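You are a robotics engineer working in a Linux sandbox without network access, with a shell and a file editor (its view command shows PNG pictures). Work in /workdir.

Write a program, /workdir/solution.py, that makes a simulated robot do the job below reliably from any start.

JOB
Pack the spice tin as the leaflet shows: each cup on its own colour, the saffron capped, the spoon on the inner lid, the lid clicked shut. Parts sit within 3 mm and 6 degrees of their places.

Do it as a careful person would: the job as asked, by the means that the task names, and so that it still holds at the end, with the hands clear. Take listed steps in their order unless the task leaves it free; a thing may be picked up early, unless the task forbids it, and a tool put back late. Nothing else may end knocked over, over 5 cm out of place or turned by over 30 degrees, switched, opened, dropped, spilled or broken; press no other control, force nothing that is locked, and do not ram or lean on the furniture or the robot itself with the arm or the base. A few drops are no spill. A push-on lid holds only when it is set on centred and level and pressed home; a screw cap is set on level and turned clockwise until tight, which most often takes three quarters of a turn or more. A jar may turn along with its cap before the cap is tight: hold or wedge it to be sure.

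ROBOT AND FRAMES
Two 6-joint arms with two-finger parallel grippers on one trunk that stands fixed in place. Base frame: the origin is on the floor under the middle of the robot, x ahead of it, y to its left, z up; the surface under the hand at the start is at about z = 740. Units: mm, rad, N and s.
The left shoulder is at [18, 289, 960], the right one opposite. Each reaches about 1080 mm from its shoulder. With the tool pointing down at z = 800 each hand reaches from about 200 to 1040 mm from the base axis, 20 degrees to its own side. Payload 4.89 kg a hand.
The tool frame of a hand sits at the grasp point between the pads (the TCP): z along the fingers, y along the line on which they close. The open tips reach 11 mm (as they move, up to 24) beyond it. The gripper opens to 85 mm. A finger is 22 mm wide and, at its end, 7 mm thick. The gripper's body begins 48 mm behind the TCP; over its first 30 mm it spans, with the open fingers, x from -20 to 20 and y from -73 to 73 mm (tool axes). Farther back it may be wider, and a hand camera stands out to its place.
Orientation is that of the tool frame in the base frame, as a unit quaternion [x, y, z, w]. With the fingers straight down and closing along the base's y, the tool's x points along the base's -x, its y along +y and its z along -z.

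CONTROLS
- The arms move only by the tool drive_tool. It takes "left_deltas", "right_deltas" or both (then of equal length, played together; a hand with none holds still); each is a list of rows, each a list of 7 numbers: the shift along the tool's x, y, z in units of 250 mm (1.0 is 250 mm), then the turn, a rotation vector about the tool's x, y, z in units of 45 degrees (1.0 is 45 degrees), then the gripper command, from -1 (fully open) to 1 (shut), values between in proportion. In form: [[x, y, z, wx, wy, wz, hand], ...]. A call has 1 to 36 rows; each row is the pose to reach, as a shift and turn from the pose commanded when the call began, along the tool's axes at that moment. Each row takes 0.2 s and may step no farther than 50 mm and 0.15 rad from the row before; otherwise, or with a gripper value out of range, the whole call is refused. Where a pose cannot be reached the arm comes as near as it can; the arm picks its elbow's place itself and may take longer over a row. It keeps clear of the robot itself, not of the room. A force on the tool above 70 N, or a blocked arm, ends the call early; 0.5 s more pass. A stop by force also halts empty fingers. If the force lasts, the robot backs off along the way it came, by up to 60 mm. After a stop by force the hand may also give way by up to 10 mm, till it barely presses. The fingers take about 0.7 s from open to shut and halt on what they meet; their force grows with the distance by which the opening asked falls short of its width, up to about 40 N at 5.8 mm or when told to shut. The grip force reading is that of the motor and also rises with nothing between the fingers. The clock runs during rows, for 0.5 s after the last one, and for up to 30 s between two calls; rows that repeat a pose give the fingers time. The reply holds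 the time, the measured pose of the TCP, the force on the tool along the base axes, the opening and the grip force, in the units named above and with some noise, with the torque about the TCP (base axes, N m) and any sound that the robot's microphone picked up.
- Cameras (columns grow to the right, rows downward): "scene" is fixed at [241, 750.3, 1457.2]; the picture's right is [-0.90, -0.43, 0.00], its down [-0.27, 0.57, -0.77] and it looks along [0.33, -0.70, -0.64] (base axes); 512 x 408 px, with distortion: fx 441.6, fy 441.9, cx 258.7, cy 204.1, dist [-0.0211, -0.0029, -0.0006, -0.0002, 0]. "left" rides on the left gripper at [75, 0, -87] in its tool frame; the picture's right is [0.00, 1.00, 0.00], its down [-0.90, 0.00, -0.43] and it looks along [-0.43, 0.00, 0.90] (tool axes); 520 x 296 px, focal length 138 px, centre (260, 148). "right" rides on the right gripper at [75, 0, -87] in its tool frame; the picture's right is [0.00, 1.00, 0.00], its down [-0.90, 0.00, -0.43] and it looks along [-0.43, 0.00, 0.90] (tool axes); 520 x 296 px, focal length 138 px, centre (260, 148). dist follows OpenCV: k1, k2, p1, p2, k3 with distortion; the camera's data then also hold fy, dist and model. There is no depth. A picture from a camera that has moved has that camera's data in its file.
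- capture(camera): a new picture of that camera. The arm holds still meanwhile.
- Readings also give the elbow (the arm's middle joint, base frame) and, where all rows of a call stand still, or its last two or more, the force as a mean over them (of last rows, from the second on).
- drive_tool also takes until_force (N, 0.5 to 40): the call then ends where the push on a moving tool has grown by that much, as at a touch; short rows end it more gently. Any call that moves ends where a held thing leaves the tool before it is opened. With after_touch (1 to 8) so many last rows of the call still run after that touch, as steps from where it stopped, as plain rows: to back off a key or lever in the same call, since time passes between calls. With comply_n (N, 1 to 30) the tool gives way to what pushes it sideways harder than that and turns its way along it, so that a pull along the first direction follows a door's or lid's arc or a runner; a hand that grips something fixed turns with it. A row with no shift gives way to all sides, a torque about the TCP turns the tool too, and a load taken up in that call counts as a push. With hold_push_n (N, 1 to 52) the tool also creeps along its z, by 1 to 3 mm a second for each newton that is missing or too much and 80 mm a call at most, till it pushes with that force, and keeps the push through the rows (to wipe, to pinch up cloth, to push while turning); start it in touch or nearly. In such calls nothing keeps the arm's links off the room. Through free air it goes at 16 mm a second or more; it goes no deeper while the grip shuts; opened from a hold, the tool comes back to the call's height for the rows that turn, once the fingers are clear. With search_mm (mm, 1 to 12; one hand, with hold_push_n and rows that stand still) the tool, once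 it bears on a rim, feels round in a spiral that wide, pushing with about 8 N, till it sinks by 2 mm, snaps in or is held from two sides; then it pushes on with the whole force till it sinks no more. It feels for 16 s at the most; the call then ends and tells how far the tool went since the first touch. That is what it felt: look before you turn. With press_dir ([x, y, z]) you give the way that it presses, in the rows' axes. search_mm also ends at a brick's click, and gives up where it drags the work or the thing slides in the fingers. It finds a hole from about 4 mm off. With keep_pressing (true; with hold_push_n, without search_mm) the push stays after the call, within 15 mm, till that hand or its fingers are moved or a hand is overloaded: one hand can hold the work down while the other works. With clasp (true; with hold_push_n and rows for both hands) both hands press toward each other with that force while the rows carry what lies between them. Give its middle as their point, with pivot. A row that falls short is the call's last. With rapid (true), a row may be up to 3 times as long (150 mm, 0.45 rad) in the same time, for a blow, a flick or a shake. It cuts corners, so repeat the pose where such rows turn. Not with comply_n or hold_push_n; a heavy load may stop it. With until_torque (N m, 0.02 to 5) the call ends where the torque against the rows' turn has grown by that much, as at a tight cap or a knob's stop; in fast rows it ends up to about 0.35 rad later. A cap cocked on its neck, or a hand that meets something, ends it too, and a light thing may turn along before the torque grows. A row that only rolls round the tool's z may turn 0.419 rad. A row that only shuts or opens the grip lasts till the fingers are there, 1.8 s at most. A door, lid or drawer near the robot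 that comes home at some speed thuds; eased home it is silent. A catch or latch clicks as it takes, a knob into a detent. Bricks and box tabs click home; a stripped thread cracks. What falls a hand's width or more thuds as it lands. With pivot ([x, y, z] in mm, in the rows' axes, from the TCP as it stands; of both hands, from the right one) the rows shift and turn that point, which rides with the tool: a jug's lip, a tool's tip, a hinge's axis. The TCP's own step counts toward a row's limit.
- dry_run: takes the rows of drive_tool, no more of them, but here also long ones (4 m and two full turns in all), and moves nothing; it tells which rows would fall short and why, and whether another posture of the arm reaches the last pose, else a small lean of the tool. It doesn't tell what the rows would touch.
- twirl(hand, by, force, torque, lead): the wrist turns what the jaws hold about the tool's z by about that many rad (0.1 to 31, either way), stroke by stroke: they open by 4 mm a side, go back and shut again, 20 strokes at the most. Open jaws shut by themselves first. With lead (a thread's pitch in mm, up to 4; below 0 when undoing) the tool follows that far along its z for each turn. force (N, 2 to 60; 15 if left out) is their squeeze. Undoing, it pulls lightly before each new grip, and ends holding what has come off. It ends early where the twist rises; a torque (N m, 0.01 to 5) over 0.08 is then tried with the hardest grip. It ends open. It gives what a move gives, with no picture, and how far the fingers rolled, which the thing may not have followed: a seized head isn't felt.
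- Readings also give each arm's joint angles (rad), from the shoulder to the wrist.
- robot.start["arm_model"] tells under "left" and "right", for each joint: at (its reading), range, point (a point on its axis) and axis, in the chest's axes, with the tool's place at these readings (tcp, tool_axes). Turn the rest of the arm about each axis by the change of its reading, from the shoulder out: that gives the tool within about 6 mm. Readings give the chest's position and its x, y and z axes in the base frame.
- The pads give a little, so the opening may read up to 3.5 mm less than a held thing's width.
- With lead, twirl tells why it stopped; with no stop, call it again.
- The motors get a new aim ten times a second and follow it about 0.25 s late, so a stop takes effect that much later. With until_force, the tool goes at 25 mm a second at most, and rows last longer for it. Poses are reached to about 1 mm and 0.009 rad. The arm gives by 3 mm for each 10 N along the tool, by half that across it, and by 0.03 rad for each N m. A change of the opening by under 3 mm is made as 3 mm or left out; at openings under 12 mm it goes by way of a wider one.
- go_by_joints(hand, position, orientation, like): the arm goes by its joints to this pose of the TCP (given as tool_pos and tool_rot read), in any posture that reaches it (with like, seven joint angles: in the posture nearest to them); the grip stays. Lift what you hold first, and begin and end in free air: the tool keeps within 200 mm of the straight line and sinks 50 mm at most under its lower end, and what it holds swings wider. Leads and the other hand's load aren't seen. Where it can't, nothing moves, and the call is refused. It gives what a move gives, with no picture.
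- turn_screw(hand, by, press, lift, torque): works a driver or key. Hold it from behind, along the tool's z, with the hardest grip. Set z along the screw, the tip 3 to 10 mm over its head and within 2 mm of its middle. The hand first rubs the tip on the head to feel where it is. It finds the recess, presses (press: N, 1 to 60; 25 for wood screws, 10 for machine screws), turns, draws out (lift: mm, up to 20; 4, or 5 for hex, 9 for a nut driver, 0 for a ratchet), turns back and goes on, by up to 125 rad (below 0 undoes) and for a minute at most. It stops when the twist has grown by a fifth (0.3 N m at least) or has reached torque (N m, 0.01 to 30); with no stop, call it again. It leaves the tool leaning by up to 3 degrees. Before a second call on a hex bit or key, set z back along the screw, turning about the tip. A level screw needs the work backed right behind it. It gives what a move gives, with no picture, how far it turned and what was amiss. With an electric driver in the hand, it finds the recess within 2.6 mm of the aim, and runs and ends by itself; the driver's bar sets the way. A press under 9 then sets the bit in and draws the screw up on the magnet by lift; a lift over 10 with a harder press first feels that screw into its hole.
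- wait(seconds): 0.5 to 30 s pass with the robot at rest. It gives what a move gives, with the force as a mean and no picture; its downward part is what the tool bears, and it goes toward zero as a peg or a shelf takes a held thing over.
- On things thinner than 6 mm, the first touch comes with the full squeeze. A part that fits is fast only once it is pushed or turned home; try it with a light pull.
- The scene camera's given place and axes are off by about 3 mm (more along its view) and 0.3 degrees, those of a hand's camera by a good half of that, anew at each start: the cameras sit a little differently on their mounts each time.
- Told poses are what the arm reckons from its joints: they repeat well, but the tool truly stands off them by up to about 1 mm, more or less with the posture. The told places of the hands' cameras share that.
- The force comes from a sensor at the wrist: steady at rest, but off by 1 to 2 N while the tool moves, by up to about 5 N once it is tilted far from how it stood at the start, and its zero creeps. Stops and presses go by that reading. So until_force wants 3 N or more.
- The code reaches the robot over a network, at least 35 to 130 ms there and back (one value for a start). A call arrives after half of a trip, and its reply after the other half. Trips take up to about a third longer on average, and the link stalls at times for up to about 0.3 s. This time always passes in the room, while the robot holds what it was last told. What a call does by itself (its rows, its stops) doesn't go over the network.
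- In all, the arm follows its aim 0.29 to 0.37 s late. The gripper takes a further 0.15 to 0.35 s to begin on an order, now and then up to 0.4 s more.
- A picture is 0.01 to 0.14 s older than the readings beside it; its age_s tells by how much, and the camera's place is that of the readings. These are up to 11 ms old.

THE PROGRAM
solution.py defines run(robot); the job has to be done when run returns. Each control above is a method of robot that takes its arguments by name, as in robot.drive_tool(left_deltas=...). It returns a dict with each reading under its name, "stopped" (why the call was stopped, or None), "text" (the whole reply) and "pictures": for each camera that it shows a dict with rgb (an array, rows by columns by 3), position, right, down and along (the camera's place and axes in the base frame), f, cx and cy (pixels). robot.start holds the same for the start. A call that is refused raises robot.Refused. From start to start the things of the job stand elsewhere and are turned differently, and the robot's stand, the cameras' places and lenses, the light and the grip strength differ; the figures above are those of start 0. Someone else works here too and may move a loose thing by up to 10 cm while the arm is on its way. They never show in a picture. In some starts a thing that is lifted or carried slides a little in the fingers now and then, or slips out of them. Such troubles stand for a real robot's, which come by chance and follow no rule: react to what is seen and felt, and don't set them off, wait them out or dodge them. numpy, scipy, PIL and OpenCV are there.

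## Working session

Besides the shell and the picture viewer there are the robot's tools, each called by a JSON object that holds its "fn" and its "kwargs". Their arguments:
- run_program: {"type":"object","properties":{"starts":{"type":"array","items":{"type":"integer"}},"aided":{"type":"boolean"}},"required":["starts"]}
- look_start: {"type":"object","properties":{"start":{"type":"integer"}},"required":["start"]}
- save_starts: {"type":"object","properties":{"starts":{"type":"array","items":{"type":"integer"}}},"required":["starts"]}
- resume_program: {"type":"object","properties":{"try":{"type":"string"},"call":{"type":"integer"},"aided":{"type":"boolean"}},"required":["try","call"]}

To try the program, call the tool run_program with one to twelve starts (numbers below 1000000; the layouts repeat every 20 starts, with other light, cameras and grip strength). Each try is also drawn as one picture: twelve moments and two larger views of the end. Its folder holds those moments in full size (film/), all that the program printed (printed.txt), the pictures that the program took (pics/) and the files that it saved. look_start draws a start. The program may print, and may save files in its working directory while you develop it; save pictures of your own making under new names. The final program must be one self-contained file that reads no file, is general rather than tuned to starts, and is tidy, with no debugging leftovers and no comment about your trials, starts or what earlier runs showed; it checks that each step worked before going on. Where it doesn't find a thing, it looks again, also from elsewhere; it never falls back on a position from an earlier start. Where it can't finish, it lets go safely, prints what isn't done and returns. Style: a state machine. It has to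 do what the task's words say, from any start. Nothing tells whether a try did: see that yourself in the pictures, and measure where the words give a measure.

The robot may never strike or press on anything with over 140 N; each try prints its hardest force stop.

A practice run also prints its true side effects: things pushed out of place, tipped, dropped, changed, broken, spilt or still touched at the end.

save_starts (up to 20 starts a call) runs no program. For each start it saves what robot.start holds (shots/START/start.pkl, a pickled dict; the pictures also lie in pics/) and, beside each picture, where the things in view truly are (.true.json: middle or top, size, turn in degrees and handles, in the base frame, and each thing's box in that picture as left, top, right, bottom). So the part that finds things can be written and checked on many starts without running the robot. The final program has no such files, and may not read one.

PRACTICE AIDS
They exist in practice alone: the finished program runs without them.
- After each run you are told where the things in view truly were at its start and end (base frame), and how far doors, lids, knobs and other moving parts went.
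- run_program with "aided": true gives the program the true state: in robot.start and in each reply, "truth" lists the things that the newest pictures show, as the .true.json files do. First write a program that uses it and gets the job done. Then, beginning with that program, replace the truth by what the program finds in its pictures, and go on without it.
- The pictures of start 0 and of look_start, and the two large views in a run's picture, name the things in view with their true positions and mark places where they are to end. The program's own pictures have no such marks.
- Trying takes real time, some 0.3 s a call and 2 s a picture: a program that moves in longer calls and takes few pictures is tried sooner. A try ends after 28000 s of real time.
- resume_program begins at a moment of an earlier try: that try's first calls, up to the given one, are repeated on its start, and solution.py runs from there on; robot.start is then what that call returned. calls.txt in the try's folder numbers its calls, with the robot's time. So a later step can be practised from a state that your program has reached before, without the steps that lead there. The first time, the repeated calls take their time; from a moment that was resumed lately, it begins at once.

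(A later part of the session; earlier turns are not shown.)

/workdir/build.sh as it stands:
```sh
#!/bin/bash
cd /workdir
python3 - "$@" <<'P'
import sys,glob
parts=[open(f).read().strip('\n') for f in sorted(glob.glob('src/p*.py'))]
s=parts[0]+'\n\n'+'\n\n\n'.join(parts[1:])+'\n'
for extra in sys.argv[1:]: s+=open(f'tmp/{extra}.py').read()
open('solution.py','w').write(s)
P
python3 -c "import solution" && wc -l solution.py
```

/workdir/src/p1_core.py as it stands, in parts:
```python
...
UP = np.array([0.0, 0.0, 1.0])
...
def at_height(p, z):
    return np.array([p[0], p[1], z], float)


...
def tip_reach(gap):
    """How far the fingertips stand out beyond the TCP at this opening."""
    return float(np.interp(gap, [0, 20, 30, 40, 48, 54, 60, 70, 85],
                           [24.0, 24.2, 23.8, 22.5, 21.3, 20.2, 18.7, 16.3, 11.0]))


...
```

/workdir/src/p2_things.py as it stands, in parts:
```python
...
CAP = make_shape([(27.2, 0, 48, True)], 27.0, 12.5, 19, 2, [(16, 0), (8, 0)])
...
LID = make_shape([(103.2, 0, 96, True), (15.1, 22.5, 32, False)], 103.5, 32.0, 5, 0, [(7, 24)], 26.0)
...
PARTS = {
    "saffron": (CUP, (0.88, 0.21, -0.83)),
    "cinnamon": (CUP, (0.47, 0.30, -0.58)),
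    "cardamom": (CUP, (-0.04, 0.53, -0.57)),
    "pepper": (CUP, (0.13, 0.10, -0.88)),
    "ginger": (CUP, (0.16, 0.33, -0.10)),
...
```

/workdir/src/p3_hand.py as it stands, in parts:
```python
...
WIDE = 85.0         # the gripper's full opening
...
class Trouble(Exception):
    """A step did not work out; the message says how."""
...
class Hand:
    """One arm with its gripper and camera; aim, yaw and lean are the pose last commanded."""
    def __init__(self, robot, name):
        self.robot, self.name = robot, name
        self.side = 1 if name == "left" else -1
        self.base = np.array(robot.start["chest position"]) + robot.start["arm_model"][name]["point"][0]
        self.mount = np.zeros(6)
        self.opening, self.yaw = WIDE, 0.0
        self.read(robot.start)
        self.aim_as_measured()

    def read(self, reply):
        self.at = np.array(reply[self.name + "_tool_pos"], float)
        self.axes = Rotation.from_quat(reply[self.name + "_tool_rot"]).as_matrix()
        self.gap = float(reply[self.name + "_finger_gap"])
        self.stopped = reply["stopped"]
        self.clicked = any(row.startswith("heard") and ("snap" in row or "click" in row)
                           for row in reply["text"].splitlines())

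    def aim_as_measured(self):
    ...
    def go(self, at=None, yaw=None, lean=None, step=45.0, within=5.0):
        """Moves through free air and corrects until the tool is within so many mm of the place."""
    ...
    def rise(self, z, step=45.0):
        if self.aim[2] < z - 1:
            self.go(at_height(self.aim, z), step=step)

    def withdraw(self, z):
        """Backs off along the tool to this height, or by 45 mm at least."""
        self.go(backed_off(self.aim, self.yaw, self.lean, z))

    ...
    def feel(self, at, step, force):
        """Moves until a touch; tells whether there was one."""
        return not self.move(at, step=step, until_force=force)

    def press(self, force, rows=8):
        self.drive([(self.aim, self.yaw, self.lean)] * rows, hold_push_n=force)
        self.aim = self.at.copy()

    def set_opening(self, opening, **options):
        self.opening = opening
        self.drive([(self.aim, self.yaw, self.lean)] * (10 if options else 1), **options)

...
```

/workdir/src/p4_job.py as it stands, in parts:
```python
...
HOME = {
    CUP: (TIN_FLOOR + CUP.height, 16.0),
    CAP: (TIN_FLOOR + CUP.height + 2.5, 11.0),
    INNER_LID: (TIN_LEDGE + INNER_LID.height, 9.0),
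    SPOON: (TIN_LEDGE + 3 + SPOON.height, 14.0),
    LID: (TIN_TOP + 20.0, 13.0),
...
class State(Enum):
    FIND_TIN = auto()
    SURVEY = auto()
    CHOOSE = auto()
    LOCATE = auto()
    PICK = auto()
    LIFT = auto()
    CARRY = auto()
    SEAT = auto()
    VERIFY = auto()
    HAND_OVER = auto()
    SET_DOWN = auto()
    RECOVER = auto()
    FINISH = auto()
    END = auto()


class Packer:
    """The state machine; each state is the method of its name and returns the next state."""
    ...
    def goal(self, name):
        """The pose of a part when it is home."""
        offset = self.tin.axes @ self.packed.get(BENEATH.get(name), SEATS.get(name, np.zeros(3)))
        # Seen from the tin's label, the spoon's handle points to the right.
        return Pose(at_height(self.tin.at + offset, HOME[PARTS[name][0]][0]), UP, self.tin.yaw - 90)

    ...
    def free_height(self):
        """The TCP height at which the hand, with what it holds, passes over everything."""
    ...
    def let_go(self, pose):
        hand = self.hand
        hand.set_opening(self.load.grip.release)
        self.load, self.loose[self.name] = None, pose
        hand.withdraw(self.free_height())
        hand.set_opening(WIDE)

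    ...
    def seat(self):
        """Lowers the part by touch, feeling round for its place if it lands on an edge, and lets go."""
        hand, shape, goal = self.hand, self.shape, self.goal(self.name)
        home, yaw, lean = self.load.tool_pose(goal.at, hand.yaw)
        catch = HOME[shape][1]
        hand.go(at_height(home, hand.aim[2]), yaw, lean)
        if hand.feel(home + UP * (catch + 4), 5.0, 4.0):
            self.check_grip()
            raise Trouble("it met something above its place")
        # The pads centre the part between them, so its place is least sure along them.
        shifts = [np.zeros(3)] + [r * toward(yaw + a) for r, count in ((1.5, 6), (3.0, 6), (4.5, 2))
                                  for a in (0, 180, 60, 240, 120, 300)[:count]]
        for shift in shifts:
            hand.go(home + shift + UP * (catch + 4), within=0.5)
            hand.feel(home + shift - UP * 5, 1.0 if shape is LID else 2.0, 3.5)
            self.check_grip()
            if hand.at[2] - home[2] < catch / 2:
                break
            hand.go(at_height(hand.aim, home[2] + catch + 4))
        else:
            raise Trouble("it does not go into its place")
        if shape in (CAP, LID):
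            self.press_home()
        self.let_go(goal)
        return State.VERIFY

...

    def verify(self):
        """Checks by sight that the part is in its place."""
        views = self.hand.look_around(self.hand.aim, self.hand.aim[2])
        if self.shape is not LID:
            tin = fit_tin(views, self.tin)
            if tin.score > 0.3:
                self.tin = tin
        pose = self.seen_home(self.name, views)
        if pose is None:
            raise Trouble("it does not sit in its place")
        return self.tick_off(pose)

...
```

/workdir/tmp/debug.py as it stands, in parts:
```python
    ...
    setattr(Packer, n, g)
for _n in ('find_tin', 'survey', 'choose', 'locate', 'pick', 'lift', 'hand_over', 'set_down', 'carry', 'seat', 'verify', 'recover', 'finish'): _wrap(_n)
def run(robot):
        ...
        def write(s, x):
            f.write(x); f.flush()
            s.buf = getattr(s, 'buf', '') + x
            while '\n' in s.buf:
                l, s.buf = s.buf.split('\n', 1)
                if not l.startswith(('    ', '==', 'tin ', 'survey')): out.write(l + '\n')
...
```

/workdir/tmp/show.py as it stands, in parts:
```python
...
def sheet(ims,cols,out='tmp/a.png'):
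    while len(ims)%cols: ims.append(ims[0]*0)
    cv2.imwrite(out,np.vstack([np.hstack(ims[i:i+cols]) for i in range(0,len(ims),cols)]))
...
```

```bash
cd /workdir && cat > tmp/sheet.py <<'E'
import sys,glob,cv2,numpy as np
d=sys.argv[1]; nums=[int(x) for x in sys.argv[2:]]; tiles=[]
for n in nums:
    f=glob.glob('%s/pics/%03d_*.png'%(d,n))[0]; im=cv2.imread(f)[20:250,130:390]; im=cv2.resize(im,None,fx=1.6,fy=1.6,interpolation=cv2.INTER_CUBIC)
    cv2.putText(im,f.split('/')[-1][:-4],(4,18),0,0.6,(255,0,0),2); tiles.append(im)
while len(tiles)%3: tiles.append(0*tiles[0])
cv2.imwrite('tmp/sheet.png',np.vstack([np.hstack(tiles[i:i+3]) for i in range(0,len(tiles),3)]))
E
python3 tmp/sheet.py runs/026_start208 71 73 75 88 93 116 135 138 161; sed -n 176,215p runs/026_start208/calls.txt | tr '\n' ';'
```

```text
176 330.0 s capture;177 334.0 s drive_tool;178 335.1 s drive_tool;179 337.2 s drive_tool;180 337.3 s capture;181 339.1 s drive_tool;182 341.2 s drive_tool;183 341.3 s capture;184 342.5 s drive_tool;185 344.4 s drive_tool;186 345.5 s drive_tool;187 346.6 s drive_tool;188 347.7 s drive_tool;189 350.4 s drive_tool;190 352.7 s drive_tool;191 354.4 s drive_tool;192 355.5 s drive_tool;193 356.7 s drive_tool;194 358.0 s drive_tool;195 361.3 s drive_tool;196 361.4 s capture;197 365.4 s drive_tool;198 365.4 s capture;199 369.4 s drive_tool;200 369.6 s capture;201 372.5 s drive_tool;202 373.7 s drive_tool;203 373.8 s capture;204 377.7 s drive_tool;205 377.8 s capture;206 381.7 s drive_tool;207 381.8 s capture;208 382.6 s dry_run;209 389.8 s drive_tool;210 390.9 s drive_tool;211 390.9 s capture;212 394.9 s drive_tool;213 396.0 s drive_tool;214 397.1 s drive_tool;215 398.3 s drive_tool;Traceback (most recent call last):
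  File "/workdir/tmp/sheet.py", line 4, in <module>
    f=glob.glob('%s/pics/%03d_*.png'%(d,n))[0]; im=cv2.imread(f)[20:250,130:390]; im=cv2.resize(im,None,fx=1.6,fy=1.6,interpolation=cv2.INTER_CUBIC)
      ~~~~~~~~~~~~~~~~~~~~~~~~~~~~~~~~~~~~~^^^
IndexError: list index out of range
```

View /workdir/tmp/sheet.png

```text
The path /workdir/tmp/sheet.png does not exist. Please provide a valid path.
```

```bash
cd /workdir && ls runs/026_start208/pics/*.png | xargs -n1 basename | tr '\n' ' ' | cut -c1-1200
```

```text
000_left.png 000_right.png 000_scene.png 003_left.png 006_left.png 008_left.png 011_left.png 013_left.png 019_right.png 021_right.png 024_right.png 026_right.png 030_right.png 033_right.png 035_right.png 037_right.png 041_left.png 044_left.png 046_left.png 048_left.png 053_right.png 056_right.png 058_right.png 063_right.png 069_right.png 075_right.png 089_right.png 092_right.png 094_right.png 097_right.png 100_right.png 103_right.png 105_right.png 110_right.png 116_right.png 143_right.png 145_right.png 148_right.png 151_right.png 153_right.png 155_right.png 158_right.png 161_right.png 165_right.png 168_right.png 194_right.png 196_right.png 199_right.png 202_right.png 204_right.png 206_right.png 208_right.png 211_right.png 215_right.png 218_right.png 232_right.png 234_right.png 237_right.png 240_right.png 242_right.png 244_right.png 249_right.png 255_right.png 260_right.png 272_right.png 274_right.png 277_right.png 280_right.png 282_right.png 284_right.png 286_right.png 291_right.png 296_right.png 308_right.png 310_right.png 312_right.png 315_right.png 317_right.png 319_right.png 321_right.png 328_right.png 333_right.png 343_right.png 345_right.png 347_right.png 350_right.png 352_ri
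```

```bash
cd /workdir && cat > tmp/sheet.py <<'E'
import sys,glob,cv2,numpy as np
d=sys.argv[1]; nums=[int(x) for x in sys.argv[2:]]; tiles=[]
caps=[int(l.split()[0]) for l in open(d+'/calls.txt') if 'capture' in l]
files=[f for f in sorted(glob.glob(d+'/pics/*.png')) if '/000_' not in f]
for n in nums:
    f=files[caps.index(n)]; im=cv2.imread(f)[20:250,130:390]; im=cv2.resize(im,None,fx=1.6,fy=1.6,interpolation=cv2.INTER_CUBIC)
    cv2.putText(im,'call %d '%n+f.split('/')[-1][:-4],(4,18),0,0.6,(255,0,0),2); tiles.append(im)
while len(tiles)%3: tiles.append(0*tiles[0])
cv2.imwrite('tmp/sheet.png',np.vstack([np.hstack(tiles[i:i+3]) for i in range(0,len(tiles),3)]))
E
python3 tmp/sheet.py runs/026_start208 71 73 75 88 93 116 135 138 161
```

```text
(no output)
```

View /workdir/tmp/sheet.png

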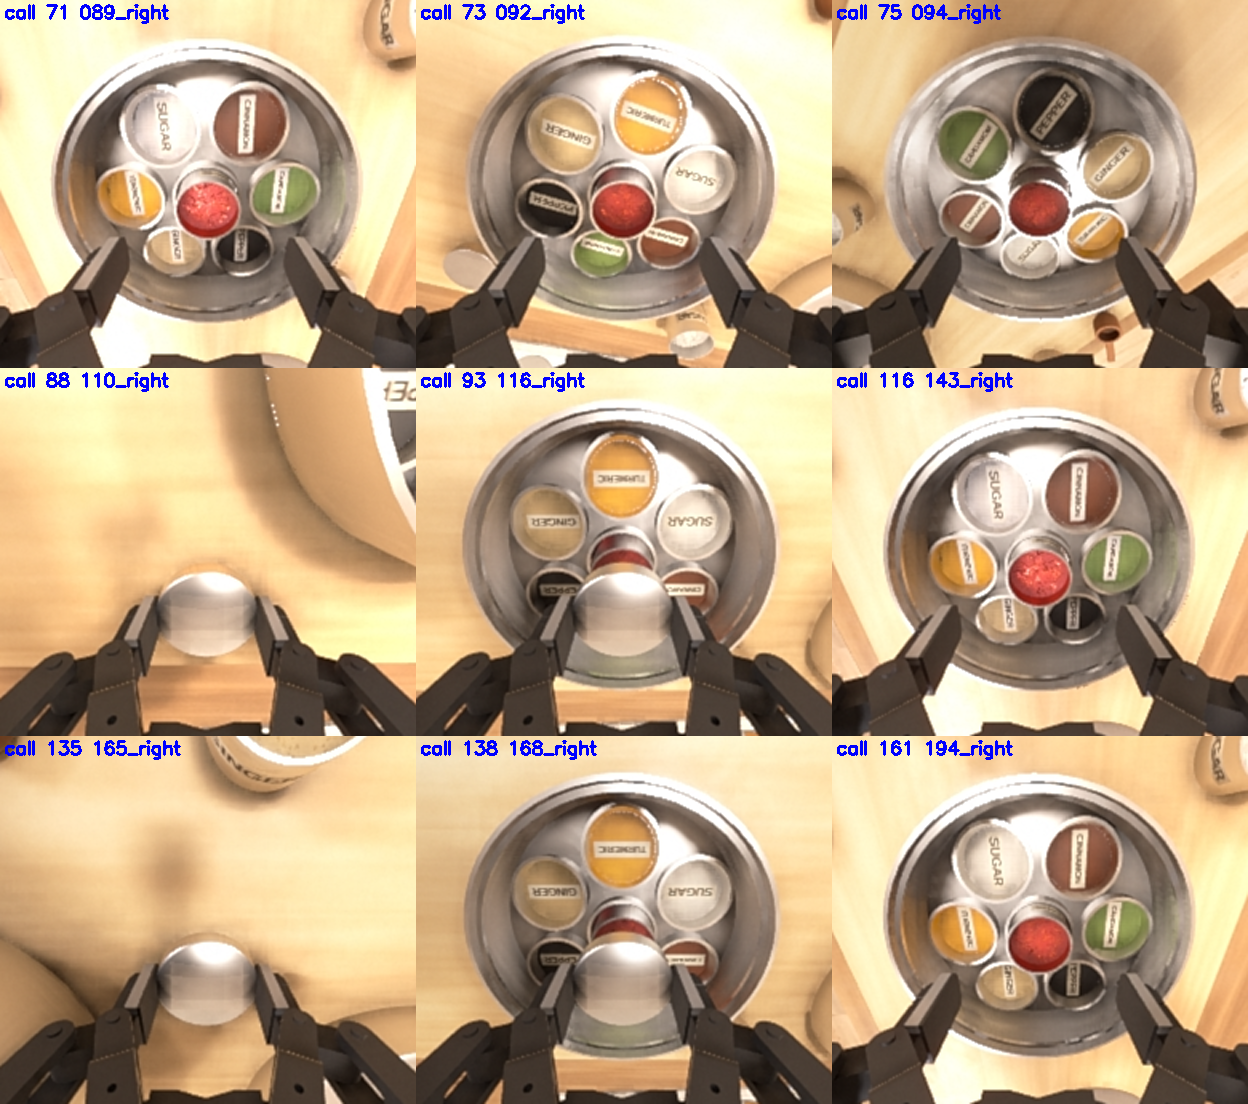

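```bash
cd /workdir && cat > tmp/stopcap.py <<'E'

ORDER = ORDER[:2]
_pr = Hand.press
def _pr2(self, *a, **k):
    d = self.robot.drive_tool
    r = _pr(self, *a, **k); print('    text', self.text[-700:].replace('\n', ' | ')); return r
Hand.press = _pr2
_rd = Hand.read
def _rd2(self, reply): _rd(self, reply); self.text = reply['text']
Hand.read = _rd2
def _sv(self):
    global ORDER
    o, ORDER = ORDER, tuple(PARTS)
    try: return _sv0(self)
    finally: ORDER = o
_sv0 = Packer.survey; Packer.survey = _sv
E
./build.sh debug stopcap
```

```text
1891 solution.py
```

{"fn": "run_program", "kwargs": {"starts": [208], "aided": true}}

```text
start 208: the program ran to its end; ended at 288 s after 155 calls; force stops 0; side effects: none; picture: runs/027_start208/film.png
truly, at the start (base frame, mm): turmeric cup middle [440.0, -339.0, 767.0], turned 82.0 degrees; ginger cup middle [471.0, 103.0, 770.0], turned 66.0 degrees; pepper cup middle [458.0, -256.0, 770.0], turned -1.0 degrees; cardamom cup middle [451.0, 259.0, 770.0], turned 37.0 degrees; cinnamon cup middle [431.0, -481.0, 765.0], turned 17.0 degrees; sugar cup middle [770.0, 30.0, 770.0], turned -83.0 degrees; saffron cup middle [438.0, -91.0, 767.0], turned 56.0 degrees; flat inner lid middle [710.0, -425.0, 758.0], turned 69.0 degrees; spice spoon middle [453.0, 10.0, 760.0], turned 140.0 degrees; small cup lid middle [770.0, -210.0, 756.0], turned 90.0 degrees; spice tin lid middle [712.0, 214.0, 779.0], turned 166.0 degrees; spice tin middle [640.0, -90.0, 779.0], turned -90.0 degrees; spice board middle [635.0, -90.0, 745.0], turned -90.0 degrees
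truly, at the end (base frame, mm): turmeric cup middle [440.0, -339.0, 767.0], turned 82.0 degrees; ginger cup middle [471.0, 103.0, 770.0], turned 66.0 degrees; pepper cup middle [458.0, -256.0, 770.0], turned -1.0 degrees; cardamom cup middle [451.0, 259.0, 770.0], turned 37.0 degrees; cinnamon cup middle [431.0, -481.0, 765.0], turned 17.0 degrees; sugar cup middle [770.0, 30.0, 770.0], turned -83.0 degrees; saffron cup middle [642.0, -89.0, 774.0], turned 145.0 degrees; flat inner lid middle [710.0, -425.0, 758.0], turned 69.0 degrees; spice spoon middle [453.0, 10.0, 760.0], turned 140.0 degrees; small cup lid middle [642.0, -89.0, 790.0], turned 103.0 degrees; spice tin lid middle [712.0, 214.0, 779.0], turned 166.0 degrees
cap: it does not click shut
The tin is packed and shut.
```

```bash
cd /workdir && cut -c1-900 runs/027_start208/debug.txt | tail -60
```

```text
tin [640.1 -89.4 808. ] tilt 0.0 yaw -0.1 sc 0.74 TRUE [640. -90. 779.] tilt 0 yaw -90.0 z [750.0, 808.0] [array([ 0.8, -0.4, -4.1]), array([0. , 0.7, 1.5])]
survey {'lid': '[713.1 214.8 781.9] 0.71', 'inner lid': '[ 710.1 -424.4  752.9] 0.64', 'saffron': '[431.8 -89.8 785.4] 0.81', 'cinnamon': '[ 425.8 -480.   783.7] 0.83', 'cardamom': '[452.7 259.5 790. ] 0.79', 'pepper': '[ 458.7 -254.9  790.6] 0.89', 'ginger': '[472.6 103.  788.1] 0.69', 'turmeric': '[ 431.8 -338.1  785.4] 0.72', 'sugar': '[769.   30.3 790.7] 0.61', 'cap': '[ 770.2 -209.4  761.8] 0.53', 'spoon': '[469.7  -2.5 769.1] 0.82'}
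== saffron (right) call 40 t=74 pic 17
    located [431.4 -90.5 785.7] tilt 20.6 yaw 0.0 sc 0.88 TRUE [438. -91. 767.] tilt 22 yaw 56.0 z [736.0, 798.0]
    could_go [430.9 -90.5 786.9] -90 [  0.9 -20.6   0. ] True
    grip FROM_TOP w 48 at [-0.5 -0.   1.2] yaw -90 lean [  0.9 -20.6   0. ] open 68
    lift call 53 t=102.2
    ! call 62 [640.  -89.6 795.9] F [-0.4 -0.3  0.2] Tq [ 70. -90.  10.] gap 47.9 t 119.6 stopped in row 13 (right hand): the force on the tool changed by as mu []
    fit [641.  -89.2 793.9] tilt 1.1 yaw -90.0 sc 0.86 d [ 1.   0.2 -0.1] TRUE [640. -90. 774.] tilt 0 yaw 144.0 z [754.0, 794.0]
== cap (right) call 71 t=135 pic 26
    located [ 770.3 -209.8  762.5] tilt 0.0 yaw -1.2 sc 0.59 TRUE [ 770. -210.  756.] tilt 0 yaw 90.0 z [750.0, 763.0]
    grip FROM_TOP w 53 at [ 0.  0. 10.] yaw -1 lean [0. 0. 0.] open 70
    lift call 86 t=160.3
    ! call 95 [640.1 -88.9 807.4] F [-0.8 -0.9  1.6] Tq [140. -80. -10.] gap 54.3 t 173.6 stopped in row 10 (right hand): the force on the tool changed by as mu []
    press (14,) [641.3 -88.9 802.2] F [-1.1  0.2 10.5] Tq [ -10. -110.  -10.]
    text rist_torque: [-0.06, -0.06, 0.01] | left_finger_gap: 85.1 | left_grip_force: 0.0 | left_joint angles: [-0.571, -0.358, 0.0, 2.283, 1.923, 1.574, -0.569] | left_elbow: [-61.0, 334.0, 1358.0] | right_tool_pos: [641.3, -88.9, 802.2] | right_tool_rot: [0.003, 1.0, 0.001, 0.003] | right_ft_force: [-1.1, 0.2, 10.5] | right_mean force: [-1.46, -0.84, 9.78] | right_wrist_torque: [-0.01, -0.11, -0.01] | right_finger_gap: 54.3 | right_grip_force: 19.8 | right_joint angles: [0.316, 0.648, 0.0, 1.632, 2.285, 1.571, 0.321] | right_elbow: [301.9, -334.0, 1299.1] | right joints allow a turn about the tool's z of: [2.618, -3.316] | chest position: [-0.2, -0.1, 960.1] | chest axes: [[1.0,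 0.0, 0.0002], [0.0, 1.0, 0.0], [-0.0002, 0.0, 1.0]]
    press (22,) [641.8 -88.7 788.1] F [-2.7 -2.3 19.2] Tq [-200.  -30.  -10.]
    text st_torque: [-0.03, -0.03, 0.01] | left_finger_gap: 85.1 | left_grip_force: 0.0 | left_joint angles: [-0.571, -0.358, 0.0, 2.283, 1.923, 1.574, -0.569] | left_elbow: [-61.0, 334.0, 1358.0] | right_tool_pos: [641.8, -88.7, 788.1] | right_tool_rot: [0.003, 1.0, -0.003, 0.004] | right_ft_force: [-2.7, -2.3, 19.2] | right_mean force: [-1.51, -0.85, 12.96] | right_wrist_torque: [-0.2, -0.03, -0.01] | right_finger_gap: 54.0 | right_grip_force: 19.2 | right_joint angles: [0.318, 0.672, 0.0, 1.634, 2.311, 1.578, 0.325] | right_elbow: [308.8, -330.8, 1293.1] | right joints allow a turn about the tool's z of: [2.618, -3.316] | chest position: [-0.4, -0.1, 960.1] | chest axes: [[1.0, 0.0, 0.0004], [0.0, 1.0, 0.0], [-0.0004, 0.0, 1.0]]
    press (32,) [641.9 -88.6 788. ] F [-6.2 -3.8 32.3] Tq [-250.   80.  -30.]
    text st_torque: [-0.03, -0.05, 0.01] | left_finger_gap: 85.1 | left_grip_force: 0.0 | left_joint angles: [-0.571, -0.358, 0.0, 2.283, 1.923, 1.574, -0.569] | left_elbow: [-61.0, 334.0, 1358.0] | right_tool_pos: [641.9, -88.6, 788.0] | right_tool_rot: [0.003, 1.0, -0.003, 0.004] | right_ft_force: [-6.2, -3.8, 32.3] | right_mean force: [-5.83, -3.62, 30.64] | right_wrist_torque: [-0.25, 0.08, -0.03] | right_finger_gap: 54.0 | right_grip_force: 19.2 | right_joint angles: [0.318, 0.674, 0.0, 1.634, 2.313, 1.578, 0.325] | right_elbow: [310.1, -330.0, 1291.9] | right joints allow a turn about the tool's z of: [2.618, -3.316] | chest position: [-0.7, -0.0, 960.0] | chest axes: [[1.0, 0.0, 0.0008], [0.0, 1.0, 0.0], [-0.0008, 0.0, 1.0]]
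    press (45,) [642.  -88.5 787.8] F [-8.6 -1.8 45. ] Tq [-270.  140.  -30.]
    text que: [-0.06, -0.07, 0.01] | left_finger_gap: 85.1 | left_grip_force: 0.0 | left_joint angles: [-0.571, -0.358, 0.0, 2.283, 1.923, 1.574, -0.569] | left_elbow: [-61.0, 334.0, 1358.0] | right_tool_pos: [642.0, -88.5, 787.8] | right_tool_rot: [0.003, 1.0, -0.002, 0.005] | right_ft_force: [-8.6, -1.8, 45.0] | right_mean force: [-8.99, -2.66, 43.26] | right_wrist_torque: [-0.27, 0.14, -0.03] | right_finger_gap: 54.0 | right_grip_force: 19.3 | right_joint angles: [0.318, 0.674, 0.0, 1.634, 2.314, 1.578, 0.325] | right_elbow: [310.1, -330.0, 1291.9] | right joints allow a turn about the tool's z of: [2.618, -3.316] | chest position: [-1.0, 0.1, 960.0] | chest axes: [[1.0, 0.0, 0.0011], [0.0, 1.0, -0.0001], [-0.0011, 0.0001, 1.0]]
cap: it does not click shut
    set_down call 100 swing 0
    ! call 107 [586.2  80.5 770.6] F [-0.2 -0.5  0.3] Tq [ 60. -50.  10.] gap 54.0 t 199.0 stopped in row 29 (right hand): the force on the tool changed by as mu []
== cap (right) call 116 t=214 pic 35
    fallen pic 35 (array([585.9,  80.9, 756.2]), 'tilt 0 sc 0.68') TRUE [586.  80. 756.] tilt 0 yaw 94.0 z [750.0, 763.0]
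    located [586.1  80.7 762.5] tilt 0.0 yaw -0.3 sc 0.61 TRUE [586.  80. 756.] tilt 0 yaw 94.0 z [750.0, 763.0]
    grip FROM_TOP w 53 at [ 0.  0. 10.] yaw -0 lean [0. 0. 0.] open 70
    lift call 131 t=247.7
    ! call 138 [641.1 -88.8 807.2] F [-0.5 -0.5  1.9] Tq [100. -80.  10.] gap 54.3 t 258.5 stopped in row 10 (right hand): the force on the tool changed by as mu []
    press (14,) [641.8 -89.  802.4] F [-0.7 -0.3  9.9] Tq [110. -80.  10.]
    text left_wrist_torque: [0.02, -0.05, 0.0] | left_finger_gap: 85.1 | left_grip_force: 0.0 | left_joint angles: [-0.571, -0.358, 0.0, 2.283, 1.923, 1.574, -0.569] | left_elbow: [-61.2, 334.0, 1358.1] | right_tool_pos: [641.8, -89.0, 802.4] | right_tool_rot: [0.001, 1.0, 0.003, 0.003] | right_ft_force: [-0.7, -0.3, 9.9] | right_mean force: [-1.39, -0.48, 9.56] | right_wrist_torque: [0.11, -0.08, 0.01] | right_finger_gap: 54.0 | right_grip_force: 19.4 | right_joint angles: [0.314, 0.649, 0.0, 1.63, 2.286, 1.567, 0.318] | right_elbow: [301.9, -334.1, 1299.0] | right joints allow a turn about the tool's z of: [2.618, -3.316] | chest position: [-0.3, 0.1, 960.1] | chest axes: [[1.0, 0.0, 0.0002], [0.0, 1.0, 0.0], [-0.0002, 0.0, 1.0]]
    ! call 140 [642.1 -89.1 788.6] F [-3.6 -1.  17.2] Tq [ 10. -70. -50.] gap 52.8 t 263.2  ['heard: snap']
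    press (22,) [642.1 -89.1 788.6] F [-3.6 -1.  17.2] Tq [ 10. -70. -50.]
    text 2, -0.06, 0.0] | left_finger_gap: 85.1 | left_grip_force: 0.0 | left_joint angles: [-0.571, -0.358, 0.0, 2.283, 1.923, 1.574, -0.569] | left_elbow: [-61.2, 334.0, 1358.1] | right_tool_pos: [642.1, -89.1, 788.6] | right_tool_rot: [0.002, 1.0, 0.001, 0.002] | right_ft_force: [-3.6, -1.0, 17.2] | right_mean force: [-1.86, -0.53, 12.83] | right_wrist_torque: [0.01, -0.07, -0.05] | right_finger_gap: 52.8 | right_grip_force: 17.0 | right_joint angles: [0.316, 0.672, 0.0, 1.635, 2.311, 1.571, 0.319] | right_elbow: [309.0, -330.9, 1293.0] | right joints allow a turn about the tool's z of: [2.618, -3.316] | chest position: [-0.5, 0.1, 960.1] | chest axes: [[1.0, 0.0, 0.0004], [0.0, 1.0, -0.0001], [-0.0004, 0.0001, 1.0]] | heard: snap
    fit [642.1 -88.5 796.8] tilt 1.4 yaw -90.7 sc 0.30 d [0.5 0.5 0.3] TRUE [642. -89. 790.] tilt 0 yaw 103.0 z [784.0, 797.0]
The tin is packed and shut.
```

```bash
cd /workdir && grep -h -A3 "press (14" runs/02[1345]_*/debug.txt | grep "press (" | awk '{print $2, $5}' | tr -d ']' | awk '{k=($2<830?"cap":"lid")" "$1; c[k]++; if(!(k in m)||$2<m[k])m[k]=$2} END{for(k in c)print k,c[k],m[k]}' | sort
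python3 - <<'E'
p='src/p4_job.py'; s=open(p).read()
old=s[s.index("        if shape in (CAP, LID):\n            self.press_home()"):s.index("    def verify(self):")]
new='''        if shape is LID:
            self.press_home()
        self.let_go(goal)
        return State.PRESS_CAP if shape is CAP else State.VERIFY

    def press_cap(self):
        """Presses the cap home with the shut fingertips, since a grip may slide down its side."""
        hand = self.hand
        hand.set_opening(0.0)
        touch = self.goal(self.name).at + UP * tip_reach(0.0)
        hand.go(touch + UP * 16, within=1.0)
        if not hand.feel(touch - UP * 5, 2.0, 3.5) or hand.at[2] > touch[2] + HOME[CAP][1] / 2:
            raise Trouble("it does not lie on its cup")
        self.press_home()
        hand.withdraw(self.free_height())
        hand.set_opening(WIDE)
        return State.VERIFY

    def press_home(self):
        for force in (14, 22, 32, 45):
            self.hand.press(force)
            if self.hand.clicked:
                self.clicked.add(self.name)
                return
        raise Trouble("it does not click shut")

'''
s=s.replace(old,new)
s=s.replace("    SEAT = auto()\n","    SEAT = auto()\n    PRESS_CAP = auto()\n")
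s=s.replace('''        catch = HOME[shape][1]
        hand.go(at_height(home''','''        catch = HOME[shape][1]
        hand.clicked = False
        hand.go(at_height(home''')
open(p,'w').write(s)
p='src/p3_hand.py'; s=open(p).read()
old='''        self.clicked = any(row.startswith("heard") and ("snap" in row or "click" in row)
                           for row in reply["text"].splitlines())
'''
new='''        self.clicked |= any(row.startswith("heard") and ("snap" in row or "click" in row)
                            for row in reply["text"].splitlines())
'''
assert old in s; s=s.replace(old,new)
s=s.replace('''        self.opening, self.yaw = WIDE, 0.0
''','''        self.opening, self.yaw = WIDE, 0.0
        self.clicked = False    # whether a click has been heard since this was last reset
''')
open(p,'w').write(s)
E
sed -i "s/'seat', 'verify'/'seat', 'press_cap', 'verify'/" tmp/debug.py
cat > tmp/stopcap.py <<'E'

ORDER = ORDER[:2]
def _sv(self):
    global ORDER
    o, ORDER = ORDER, tuple(PARTS)
    try: return _sv0(self)
    finally: ORDER = o
_sv0 = Packer.survey; Packer.survey = _sv
E
./build.sh debug stopcap
```

```text
cap (14,) 30 802.6
lid (14,) 30 858.4
lid (22,) 30 856.5
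lid (32,) 9 852.7
1899 solution.py
```

{"fn": "run_program", "kwargs": {"starts": [208,101,104,113,117,122], "aided": true}}

```text
start 208: the program ran to its end; ended at 209 s after 115 calls; force stops 0; side effects: none; picture: runs/028_start208/film.png
truly, at the start (base frame, mm): turmeric cup middle [440.0, -339.0, 767.0], turned 82.0 degrees; ginger cup middle [471.0, 103.0, 770.0], turned 66.0 degrees; pepper cup middle [458.0, -256.0, 770.0], turned -1.0 degrees; cardamom cup middle [451.0, 259.0, 770.0], turned 37.0 degrees; cinnamon cup middle [431.0, -481.0, 765.0], turned 17.0 degrees; sugar cup middle [770.0, 30.0, 770.0], turned -83.0 degrees; saffron cup middle [438.0, -91.0, 767.0], turned 56.0 degrees; flat inner lid middle [710.0, -425.0, 758.0], turned 69.0 degrees; spice spoon middle [453.0, 10.0, 760.0], turned 140.0 degrees; small cup lid middle [770.0, -210.0, 756.0], turned 90.0 degrees; spice tin lid middle [712.0, 214.0, 779.0], turned 166.0 degrees; spice tin middle [640.0, -90.0, 779.0], turned -90.0 degrees; spice board middle [635.0, -90.0, 745.0], turned -90.0 degrees
truly, at the end (base frame, mm): turmeric cup middle [440.0, -339.0, 767.0], turned 82.0 degrees; ginger cup middle [471.0, 103.0, 770.0], turned 66.0 degrees; pepper cup middle [458.0, -256.0, 770.0], turned -1.0 degrees; cardamom cup middle [451.0, 259.0, 770.0], turned 37.0 degrees; cinnamon cup middle [431.0, -481.0, 765.0], turned 17.0 degrees; sugar cup middle [770.0, 30.0, 770.0], turned -83.0 degrees; saffron cup middle [641.0, -89.0, 774.0], turned 144.0 degrees; flat inner lid middle [710.0, -425.0, 758.0], turned 69.0 degrees; spice spoon middle [453.0, 10.0, 760.0], turned 140.0 degrees; small cup lid middle [641.0, -89.0, 790.0], turned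 91.0 degrees; spice tin lid middle [712.0, 214.0, 779.0], turned 166.0 degrees
The tin is packed and shut.

start 101: the program ran to its end; ended at 212 s after 119 calls; force stops 0; side effects: none; picture: runs/028_start101/film.png
truly, at the start (base frame, mm): turmeric cup middle [529.0, -397.0, 770.0], turned 140.0 degrees; ginger cup middle [537.0, 155.0, 770.0], turned -27.0 degrees; pepper cup middle [590.0, -156.0, 770.0], turned -134.0 degrees; cardamom cup middle [574.0, 396.0, 770.0], turned -176.0 degrees; cinnamon cup middle [534.0, -279.0, 770.0], turned 171.0 degrees; sugar cup middle [629.0, 161.0, 770.0], turned -7.0 degrees; saffron cup middle [482.0, 378.0, 766.0], turned 24.0 degrees; flat inner lid middle [747.0, -345.0, 758.0], turned 163.0 degrees; spice spoon middle [519.0, -3.0, 760.0], turned 104.0 degrees; small cup lid middle [820.0, -110.0, 756.0], turned 90.0 degrees; spice tin lid middle [782.0, 388.0, 778.0], turned 120.0 degrees; spice tin middle [690.0, 10.0, 779.0], turned -90.0 degrees; spice board middle [685.0, 10.0, 745.0], turned -90.0 degrees
truly, at the end (base frame, mm): turmeric cup middle [529.0, -397.0, 770.0], turned 140.0 degrees; ginger cup middle [537.0, 155.0, 770.0], turned -27.0 degrees; pepper cup middle [590.0, -156.0, 770.0], turned -133.0 degrees; cardamom cup middle [574.0, 396.0, 770.0], turned -176.0 degrees; cinnamon cup middle [534.0, -279.0, 770.0], turned 171.0 degrees; sugar cup middle [629.0, 161.0, 770.0], turned -7.0 degrees; saffron cup middle [691.0, 11.0, 774.0], turned 112.0 degrees; flat inner lid middle [747.0, -345.0, 758.0], turned 163.0 degrees; spice spoon middle [519.0, -3.0, 760.0], turned 104.0 degrees; small cup lid middle [691.0, 11.0, 790.0], turned 91.0 degrees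; spice tin lid middle [782.0, 388.0, 778.0], turned 120.0 degrees
The tin is packed and shut.

start 104: the program ran to its end; ended at 209 s after 119 calls; force stops 0; side effects: none; picture: runs/028_start104/film.png
truly, at the start (base frame, mm): turmeric cup middle [380.0, -194.0, 770.0], turned -24.0 degrees; ginger cup middle [401.0, 463.0, 770.0], turned -143.0 degrees; pepper cup middle [354.0, 17.0, 770.0], turned -106.0 degrees; cardamom cup middle [359.0, 373.0, 770.0], turned -147.0 degrees; cinnamon cup middle [477.0, -230.0, 770.0], turned 44.0 degrees; sugar cup middle [670.0, 180.0, 770.0], turned -83.0 degrees; saffron cup middle [334.0, 95.0, 766.0], turned -33.0 degrees; flat inner lid middle [631.0, -276.0, 758.0], turned 95.0 degrees; spice spoon middle [375.0, -44.0, 760.0], turned 177.0 degrees; small cup lid middle [670.0, -60.0, 756.0], turned 90.0 degrees; spice tin lid middle [593.0, 412.0, 779.0], turned 35.0 degrees; spice tin middle [540.0, 60.0, 779.0], turned -90.0 degrees; spice board middle [535.0, 60.0, 745.0], turned -90.0 degrees; spice tin leaflet middle [863.0, 98.0, 873.0], turned -94.0 degrees
truly, at the end (base frame, mm): turmeric cup middle [380.0, -194.0, 770.0], turned -24.0 degrees; ginger cup middle [401.0, 463.0, 770.0], turned -143.0 degrees; pepper cup middle [354.0, 17.0, 770.0], turned -106.0 degrees; cardamom cup middle [359.0, 373.0, 770.0], turned -147.0 degrees; cinnamon cup middle [477.0, -230.0, 770.0], turned 44.0 degrees; sugar cup middle [670.0, 180.0, 770.0], turned -83.0 degrees; saffron cup middle [540.0, 61.0, 774.0], turned -110.0 degrees; flat inner lid middle [631.0, -276.0, 758.0], turned 95.0 degrees; spice spoon middle [375.0, -44.0, 760.0], turned 177.0 degrees; small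 cup lid middle [540.0, 61.0, 790.0], turned 90.0 degrees; spice tin lid middle [593.0, 412.0, 779.0], turned 35.0 degrees; wiper cage middle [570.0, -750.0, 775.0], turned -90.0 degrees
The tin is packed and shut.

start 113: the program ran to its end; ended at 211 s after 115 calls; force stops 0; side effects: none; picture: runs/028_start113/film.png
truly, at the start (base frame, mm): turmeric cup middle [332.0, -233.0, 766.0], turned 19.0 degrees; ginger cup middle [363.0, 178.0, 770.0], turned 45.0 degrees; pepper cup middle [450.0, -233.0, 770.0], turned -171.0 degrees; cardamom cup middle [358.0, 355.0, 770.0], turned 105.0 degrees; cinnamon cup middle [362.0, -36.0, 770.0], turned -133.0 degrees; sugar cup middle [670.0, 130.0, 770.0], turned -83.0 degrees; saffron cup middle [367.0, 274.0, 770.0], turned -161.0 degrees; flat inner lid middle [598.0, -294.0, 758.0], turned -90.0 degrees; spice spoon middle [385.0, 85.0, 760.0], turned 48.0 degrees; small cup lid middle [670.0, -110.0, 756.0], turned 90.0 degrees; spice tin lid middle [590.0, 295.0, 779.0], turned 90.0 degrees; spice tin middle [540.0, 10.0, 779.0], turned -90.0 degrees; spice board middle [535.0, 10.0, 745.0], turned -90.0 degrees; spice tin leaflet middle [869.0, 73.0, 873.0], turned -86.0 degrees
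truly, at the end (base frame, mm): turmeric cup middle [332.0, -233.0, 766.0], turned 19.0 degrees; ginger cup middle [363.0, 178.0, 770.0], turned 45.0 degrees; pepper cup middle [450.0, -233.0, 770.0], turned -171.0 degrees; cinnamon cup middle [362.0, -36.0, 770.0], turned -133.0 degrees; sugar cup middle [670.0, 130.0, 770.0], turned -83.0 degrees; saffron cup middle [540.0, 10.0, 774.0], turned -161.0 degrees; flat inner lid middle [598.0, -294.0, 758.0], turned -90.0 degrees; spice spoon middle [385.0, 85.0, 760.0], turned 48.0 degrees; small cup lid middle [540.0, 10.0, 792.0], turned 90.0 degrees; spice tin lid middle [590.0, 295.0, 779.0], turned 90.0 degrees; wiper cage middle [570.0, -800.0, 775.0], turned -90.0 degrees
The tin is packed and shut.

start 117: the program ran to its end; ended at 213 s after 121 calls; force stops 0; side effects: none; picture: runs/028_start117/film.png
truly, at the start (base frame, mm): turmeric cup middle [385.0, -139.0, 766.0], turned 107.0 degrees; ginger cup middle [465.0, 235.0, 770.0], turned -95.0 degrees; pepper cup middle [439.0, -39.0, 770.0], turned 83.0 degrees; cardamom cup middle [444.0, 351.0, 770.0], turned 97.0 degrees; cinnamon cup middle [451.0, -308.0, 770.0], turned -176.0 degrees; sugar cup middle [720.0, 180.0, 770.0], turned -83.0 degrees; saffron cup middle [431.0, 485.0, 766.0], turned 16.0 degrees; flat inner lid middle [627.0, -260.0, 758.0], turned -45.0 degrees; spice spoon middle [428.0, 158.0, 760.0], turned 84.0 degrees; small cup lid middle [720.0, -60.0, 756.0], turned 90.0 degrees; spice tin lid middle [662.0, 368.0, 779.0], turned 1.0 degrees; spice tin middle [590.0, 60.0, 779.0], turned -90.0 degrees; spice board middle [585.0, 60.0, 745.0], turned -90.0 degrees; spice tin leaflet middle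 [893.0, 33.0, 873.0], turned -90.0 degrees
truly, at the end (base frame, mm): turmeric cup middle [385.0, -139.0, 766.0], turned 107.0 degrees; ginger cup middle [465.0, 235.0, 770.0], turned -95.0 degrees; pepper cup middle [439.0, -39.0, 770.0], turned 83.0 degrees; cardamom cup middle [444.0, 351.0, 770.0], turned 97.0 degrees; cinnamon cup middle [451.0, -308.0, 770.0], turned -176.0 degrees; sugar cup middle [720.0, 180.0, 770.0], turned -83.0 degrees; saffron cup middle [590.0, 60.0, 774.0], turned 17.0 degrees; flat inner lid middle [627.0, -260.0, 758.0], turned -45.0 degrees; spice spoon middle [428.0, 158.0, 760.0], turned 84.0 degrees; small cup lid middle [590.0, 60.0, 790.0], turned 91.0 degrees; spice tin lid middle [662.0, 368.0, 779.0], turned 1.0 degrees; wiper cage middle [620.0, -750.0, 775.0], turned -90.0 degrees
The tin is packed and shut.

start 122: the program ran to its end; ended at 218 s after 117 calls; force stops 0; side effects: none; picture: runs/028_start122/film.png
truly, at the start (base frame, mm): turmeric cup middle [536.0, -174.0, 770.0], turned 104.0 degrees; ginger cup middle [530.0, 150.0, 770.0], turned -108.0 degrees; pepper cup middle [502.0, -74.0, 770.0], turned -26.0 degrees; cardamom cup middle [525.0, 410.0, 770.0], turned -171.0 degrees; cinnamon cup middle [541.0, -274.0, 770.0], turned -51.0 degrees; sugar cup middle [820.0, 180.0, 770.0], turned -83.0 degrees; saffron cup middle [526.0, 272.0, 770.0], turned -94.0 degrees; flat inner lid middle [748.0, -287.0, 758.0], turned -58.0 degrees; spice spoon middle [540.0, 10.0, 760.0], turned -171.0 degrees; small cup lid middle [820.0, -60.0, 756.0], turned 90.0 degrees; spice tin lid middle [777.0, 438.0, 779.0], turned 54.0 degrees; spice tin middle [690.0, 60.0,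 779.0], turned -90.0 degrees; spice board middle [685.0, 60.0, 745.0], turned -90.0 degrees
truly, at the end (base frame, mm): turmeric cup middle [536.0, -174.0, 770.0], turned 104.0 degrees; ginger cup middle [530.0, 150.0, 770.0], turned -108.0 degrees; pepper cup middle [502.0, -74.0, 770.0], turned -26.0 degrees; cardamom cup middle [525.0, 410.0, 770.0], turned -171.0 degrees; cinnamon cup middle [541.0, -274.0, 770.0], turned -51.0 degrees; sugar cup middle [820.0, 180.0, 770.0], turned -83.0 degrees; saffron cup middle [690.0, 59.0, 774.0], turned -96.0 degrees; flat inner lid middle [748.0, -287.0, 758.0], turned -58.0 degrees; spice spoon middle [540.0, 10.0, 760.0], turned -171.0 degrees; small cup lid middle [690.0, 59.0, 790.0], turned 90.0 degrees; spice tin lid middle [777.0, 438.0, 779.0], turned 54.0 degrees
The tin is packed and shut.
```

```bash
cd /workdir && for d in runs/028_*; do echo $d; awk '/== cap/,0' $d/debug.txt | grep -E "^    (!|press|fit)|^[a-zA-Z]" | cut -c1-170; done
```

```text
runs/028_start101
    ! call 100 [691.   11.1 808. ] F [-1.1  0.3  0.8] Tq [-80. -70.  10.] gap 54.5 t 179.7 stopped in row 11 (right hand): the force on the tool changed by as mu []
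    ! call 106 [692.2  11.4 822.1] F [-0.3 -0.1  0.8] Tq [ 20. -50.  10.] gap 0.0 t 188.9 stopped in row 10 (right hand): the force on the tool changed by as mu []
    ! call 107 [692.4  11.2 820.5] F [-3.6 -2.9 13.7] Tq [30. 20. 20.] gap 0.0 t 191.1  ['heard: snap']
    press (14,) [692.4  11.2 820.5] F [-3.6 -2.9 13.7] Tq [30. 20. 20.]
    fit [691.5  11.2 796.8] tilt 0.6 yaw -90.6 sc 0.44 d [0.2 0.2 0.3] TRUE [691.  11. 790.] tilt 0 yaw 91.0 z [784.0, 797.0]
The tin is packed and shut.
runs/028_start104
    ! call 100 [540.6  61.5 807. ] F [0.2 0.7 2.3] Tq [-110.   50.   30.] gap 54.4 t 176.9 stopped in row 9 (right hand): the force on the tool changed by as muc []
    ! call 106 [541.   60.7 822. ] F [0.5 0.9 2.2] Tq [-130.   50.   10.] gap 0.0 t 186.1 stopped in row 10 (right hand): the force on the tool changed by as mu []
    ! call 107 [541.4  60.6 820.7] F [ 1.  -0.8 13.6] Tq [-60. 150.  20.] gap 0.0 t 188.3  ['heard: snap']
    press (14,) [541.4  60.6 820.7] F [ 1.  -0.8 13.6] Tq [-60. 150.  20.]
    fit [540.4  61.2 796.9] tilt 1.4 yaw -90.1 sc 0.47 d [-0.5  0.1  0.4] TRUE [540.  61. 790.] tilt 0 yaw 90.0 z [784.0, 797.0]
The tin is packed and shut.
runs/028_start113
    ! call 97 [539.5   9.8 807.2] F [-0.3  0.1  0.4] Tq [  0. -70.  10.] gap 54.5 t 177.7 stopped in row 9 (right hand): the force on the tool changed by as muc []
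    ! call 98 [539.5   9.8 807.2] F [-0.3  0.2 -0.1] Tq [-30. -60.  20.] gap 64.3 t 178.8  ['heard: snap']
    ! call 103 [540.7   9.7 821.8] F [-0.5  0.5  1.2] Tq [-80. -40.  20.] gap 0.0 t 187.2 stopped in row 10 (right hand): the force on the tool changed by as mu []
    press (14,) [541.1   9.8 821.4] F [-2.7  0.8 13.4] Tq [-110.  -30.   20.]
    fit [540.4   9.7 798. ] tilt 1.0 yaw -90.3 sc 0.43 d [0.6 0.  1.5] TRUE [540.  10. 792.] tilt 0 yaw 90.0 z [785.0, 798.0]
The tin is packed and shut.
runs/028_start117
    ! call 102 [590.   60.7 808.2] F [0.  0.6 1.1] Tq [-100.    0.   10.] gap 54.5 t 181.4 stopped in row 9 (right hand): the force on the tool changed by as muc []
    ! call 108 [590.2  60.9 822.2] F [-0.3  0.7  1.9] Tq [-100.   20.    0.] gap 0.0 t 190.3 stopped in row 10 (right hand): the force on the tool changed by as mu []
    ! call 109 [590.3  60.8 820.6] F [-0.9  0.1 13.1] Tq [-10.  60.  10.] gap 0.0 t 192.6  ['heard: snap']
    press (14,) [590.3  60.8 820.6] F [-0.9  0.1 13.1] Tq [-10.  60.  10.]
    fit [589.4  60.6 796.7] tilt 0.8 yaw -90.3 sc 0.47 d [ 0.1 -0.1  0.2] TRUE [590.  60. 790.] tilt 0 yaw 91.0 z [784.0, 797.0]
The tin is packed and shut.
runs/028_start122
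    ! call 99 [690.8  58.4 807.6] F [-0.1  0.   0.8] Tq [  0. -30.  20.] gap 54.2 t 184.1 stopped in row 10 (right hand): the force on the tool changed by as mu []
    ! call 105 [690.5  58.7 821.8] F [-0.2 -0.1  1.1] Tq [  0. -70.  30.] gap 0.0 t 194.2 stopped in row 11 (right hand): the force on the tool changed by as mu []
    ! call 106 [690.6  59.3 820.3] F [-1.8  0.2 13.5] Tq [ 0. 10. 20.] gap 0.0 t 196.6  ['heard: snap']
    press (14,) [690.6  59.3 820.3] F [-1.8  0.2 13.5] Tq [ 0. 10. 20.]
    fit [691.1  58.7 797.1] tilt 0.8 yaw -90.2 sc 0.52 d [0.9 0.3 0.6] TRUE [690.  59. 790.] tilt 0 yaw 90.0 z [784.0, 797.0]
The tin is packed and shut.
runs/028_start208
    ! call 96 [641.8 -88.9 807.3] F [ 0.  -0.3  1.5] Tq [ 50. -30.   0.] gap 54.3 t 175.4 stopped in row 10 (right hand): the force on the tool changed by as mu []
    ! call 102 [641.9 -89.8 822.1] F [-0.5 -0.8  1.4] Tq [120. -60. -10.] gap 0.0 t 184.7 stopped in row 10 (right hand): the force on the tool changed by as mu []
    ! call 103 [642.2 -89.8 820.6] F [-4.7 -2.5 15.6] Tq [ 40. -10. -10.] gap 0.0 t 187.0  ['heard: snap']
    press (14,) [642.2 -89.8 820.6] F [-4.7 -2.5 15.6] Tq [ 40. -10. -10.]
    fit [641.9 -88.4 797.6] tilt 1.7 yaw -90.7 sc 0.35 d [0.2 0.8 1.1] TRUE [641. -89. 790.] tilt 0 yaw 91.0 z [784.0, 797.0]
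The tin is packed and shut.
```

```bash
cd /workdir && sed -n 96,110p runs/028_start113/calls.txt; cat > tmp/probe.py <<'E'

def run(robot):
    h = Hand(robot, 'right'); h.opening = 0.0
    def show(tag):
        r = robot.capture(camera='right'); T = {t['name']: t for t in r.get('truth') or []}
        print(tag, h.at, h.gap, h.clicked, [(n, T[n]['centre'], T[n]['tilt'], T[n]['foot_top_z']) for n in ('small cup lid', 'saffron cup') if n in T]); h.clicked = False
    show('start')
    for f in (22, 32): h.press(f); show('press %d' % f)
    h.rise(860); h.set_opening(64); h.go(at_height(h.aim, 808), step=10); h.set_opening(0.0); show('grip')
    h.go(h.aim + UP * 30, step=5); show('lifted')
E
./build.sh probe
```

```text
96 175.2 s drive_tool
97 177.7 s drive_tool
98 178.8 s drive_tool
99 180.0 s drive_tool
100 181.5 s drive_tool
101 183.5 s drive_tool
102 184.6 s drive_tool
103 187.2 s drive_tool
104 189.6 s drive_tool
105 190.8 s drive_tool
106 191.9 s drive_tool
107 193.7 s drive_tool
108 196.8 s drive_tool
109 196.9 s capture
110 200.9 s drive_tool
1799 solution.py
```

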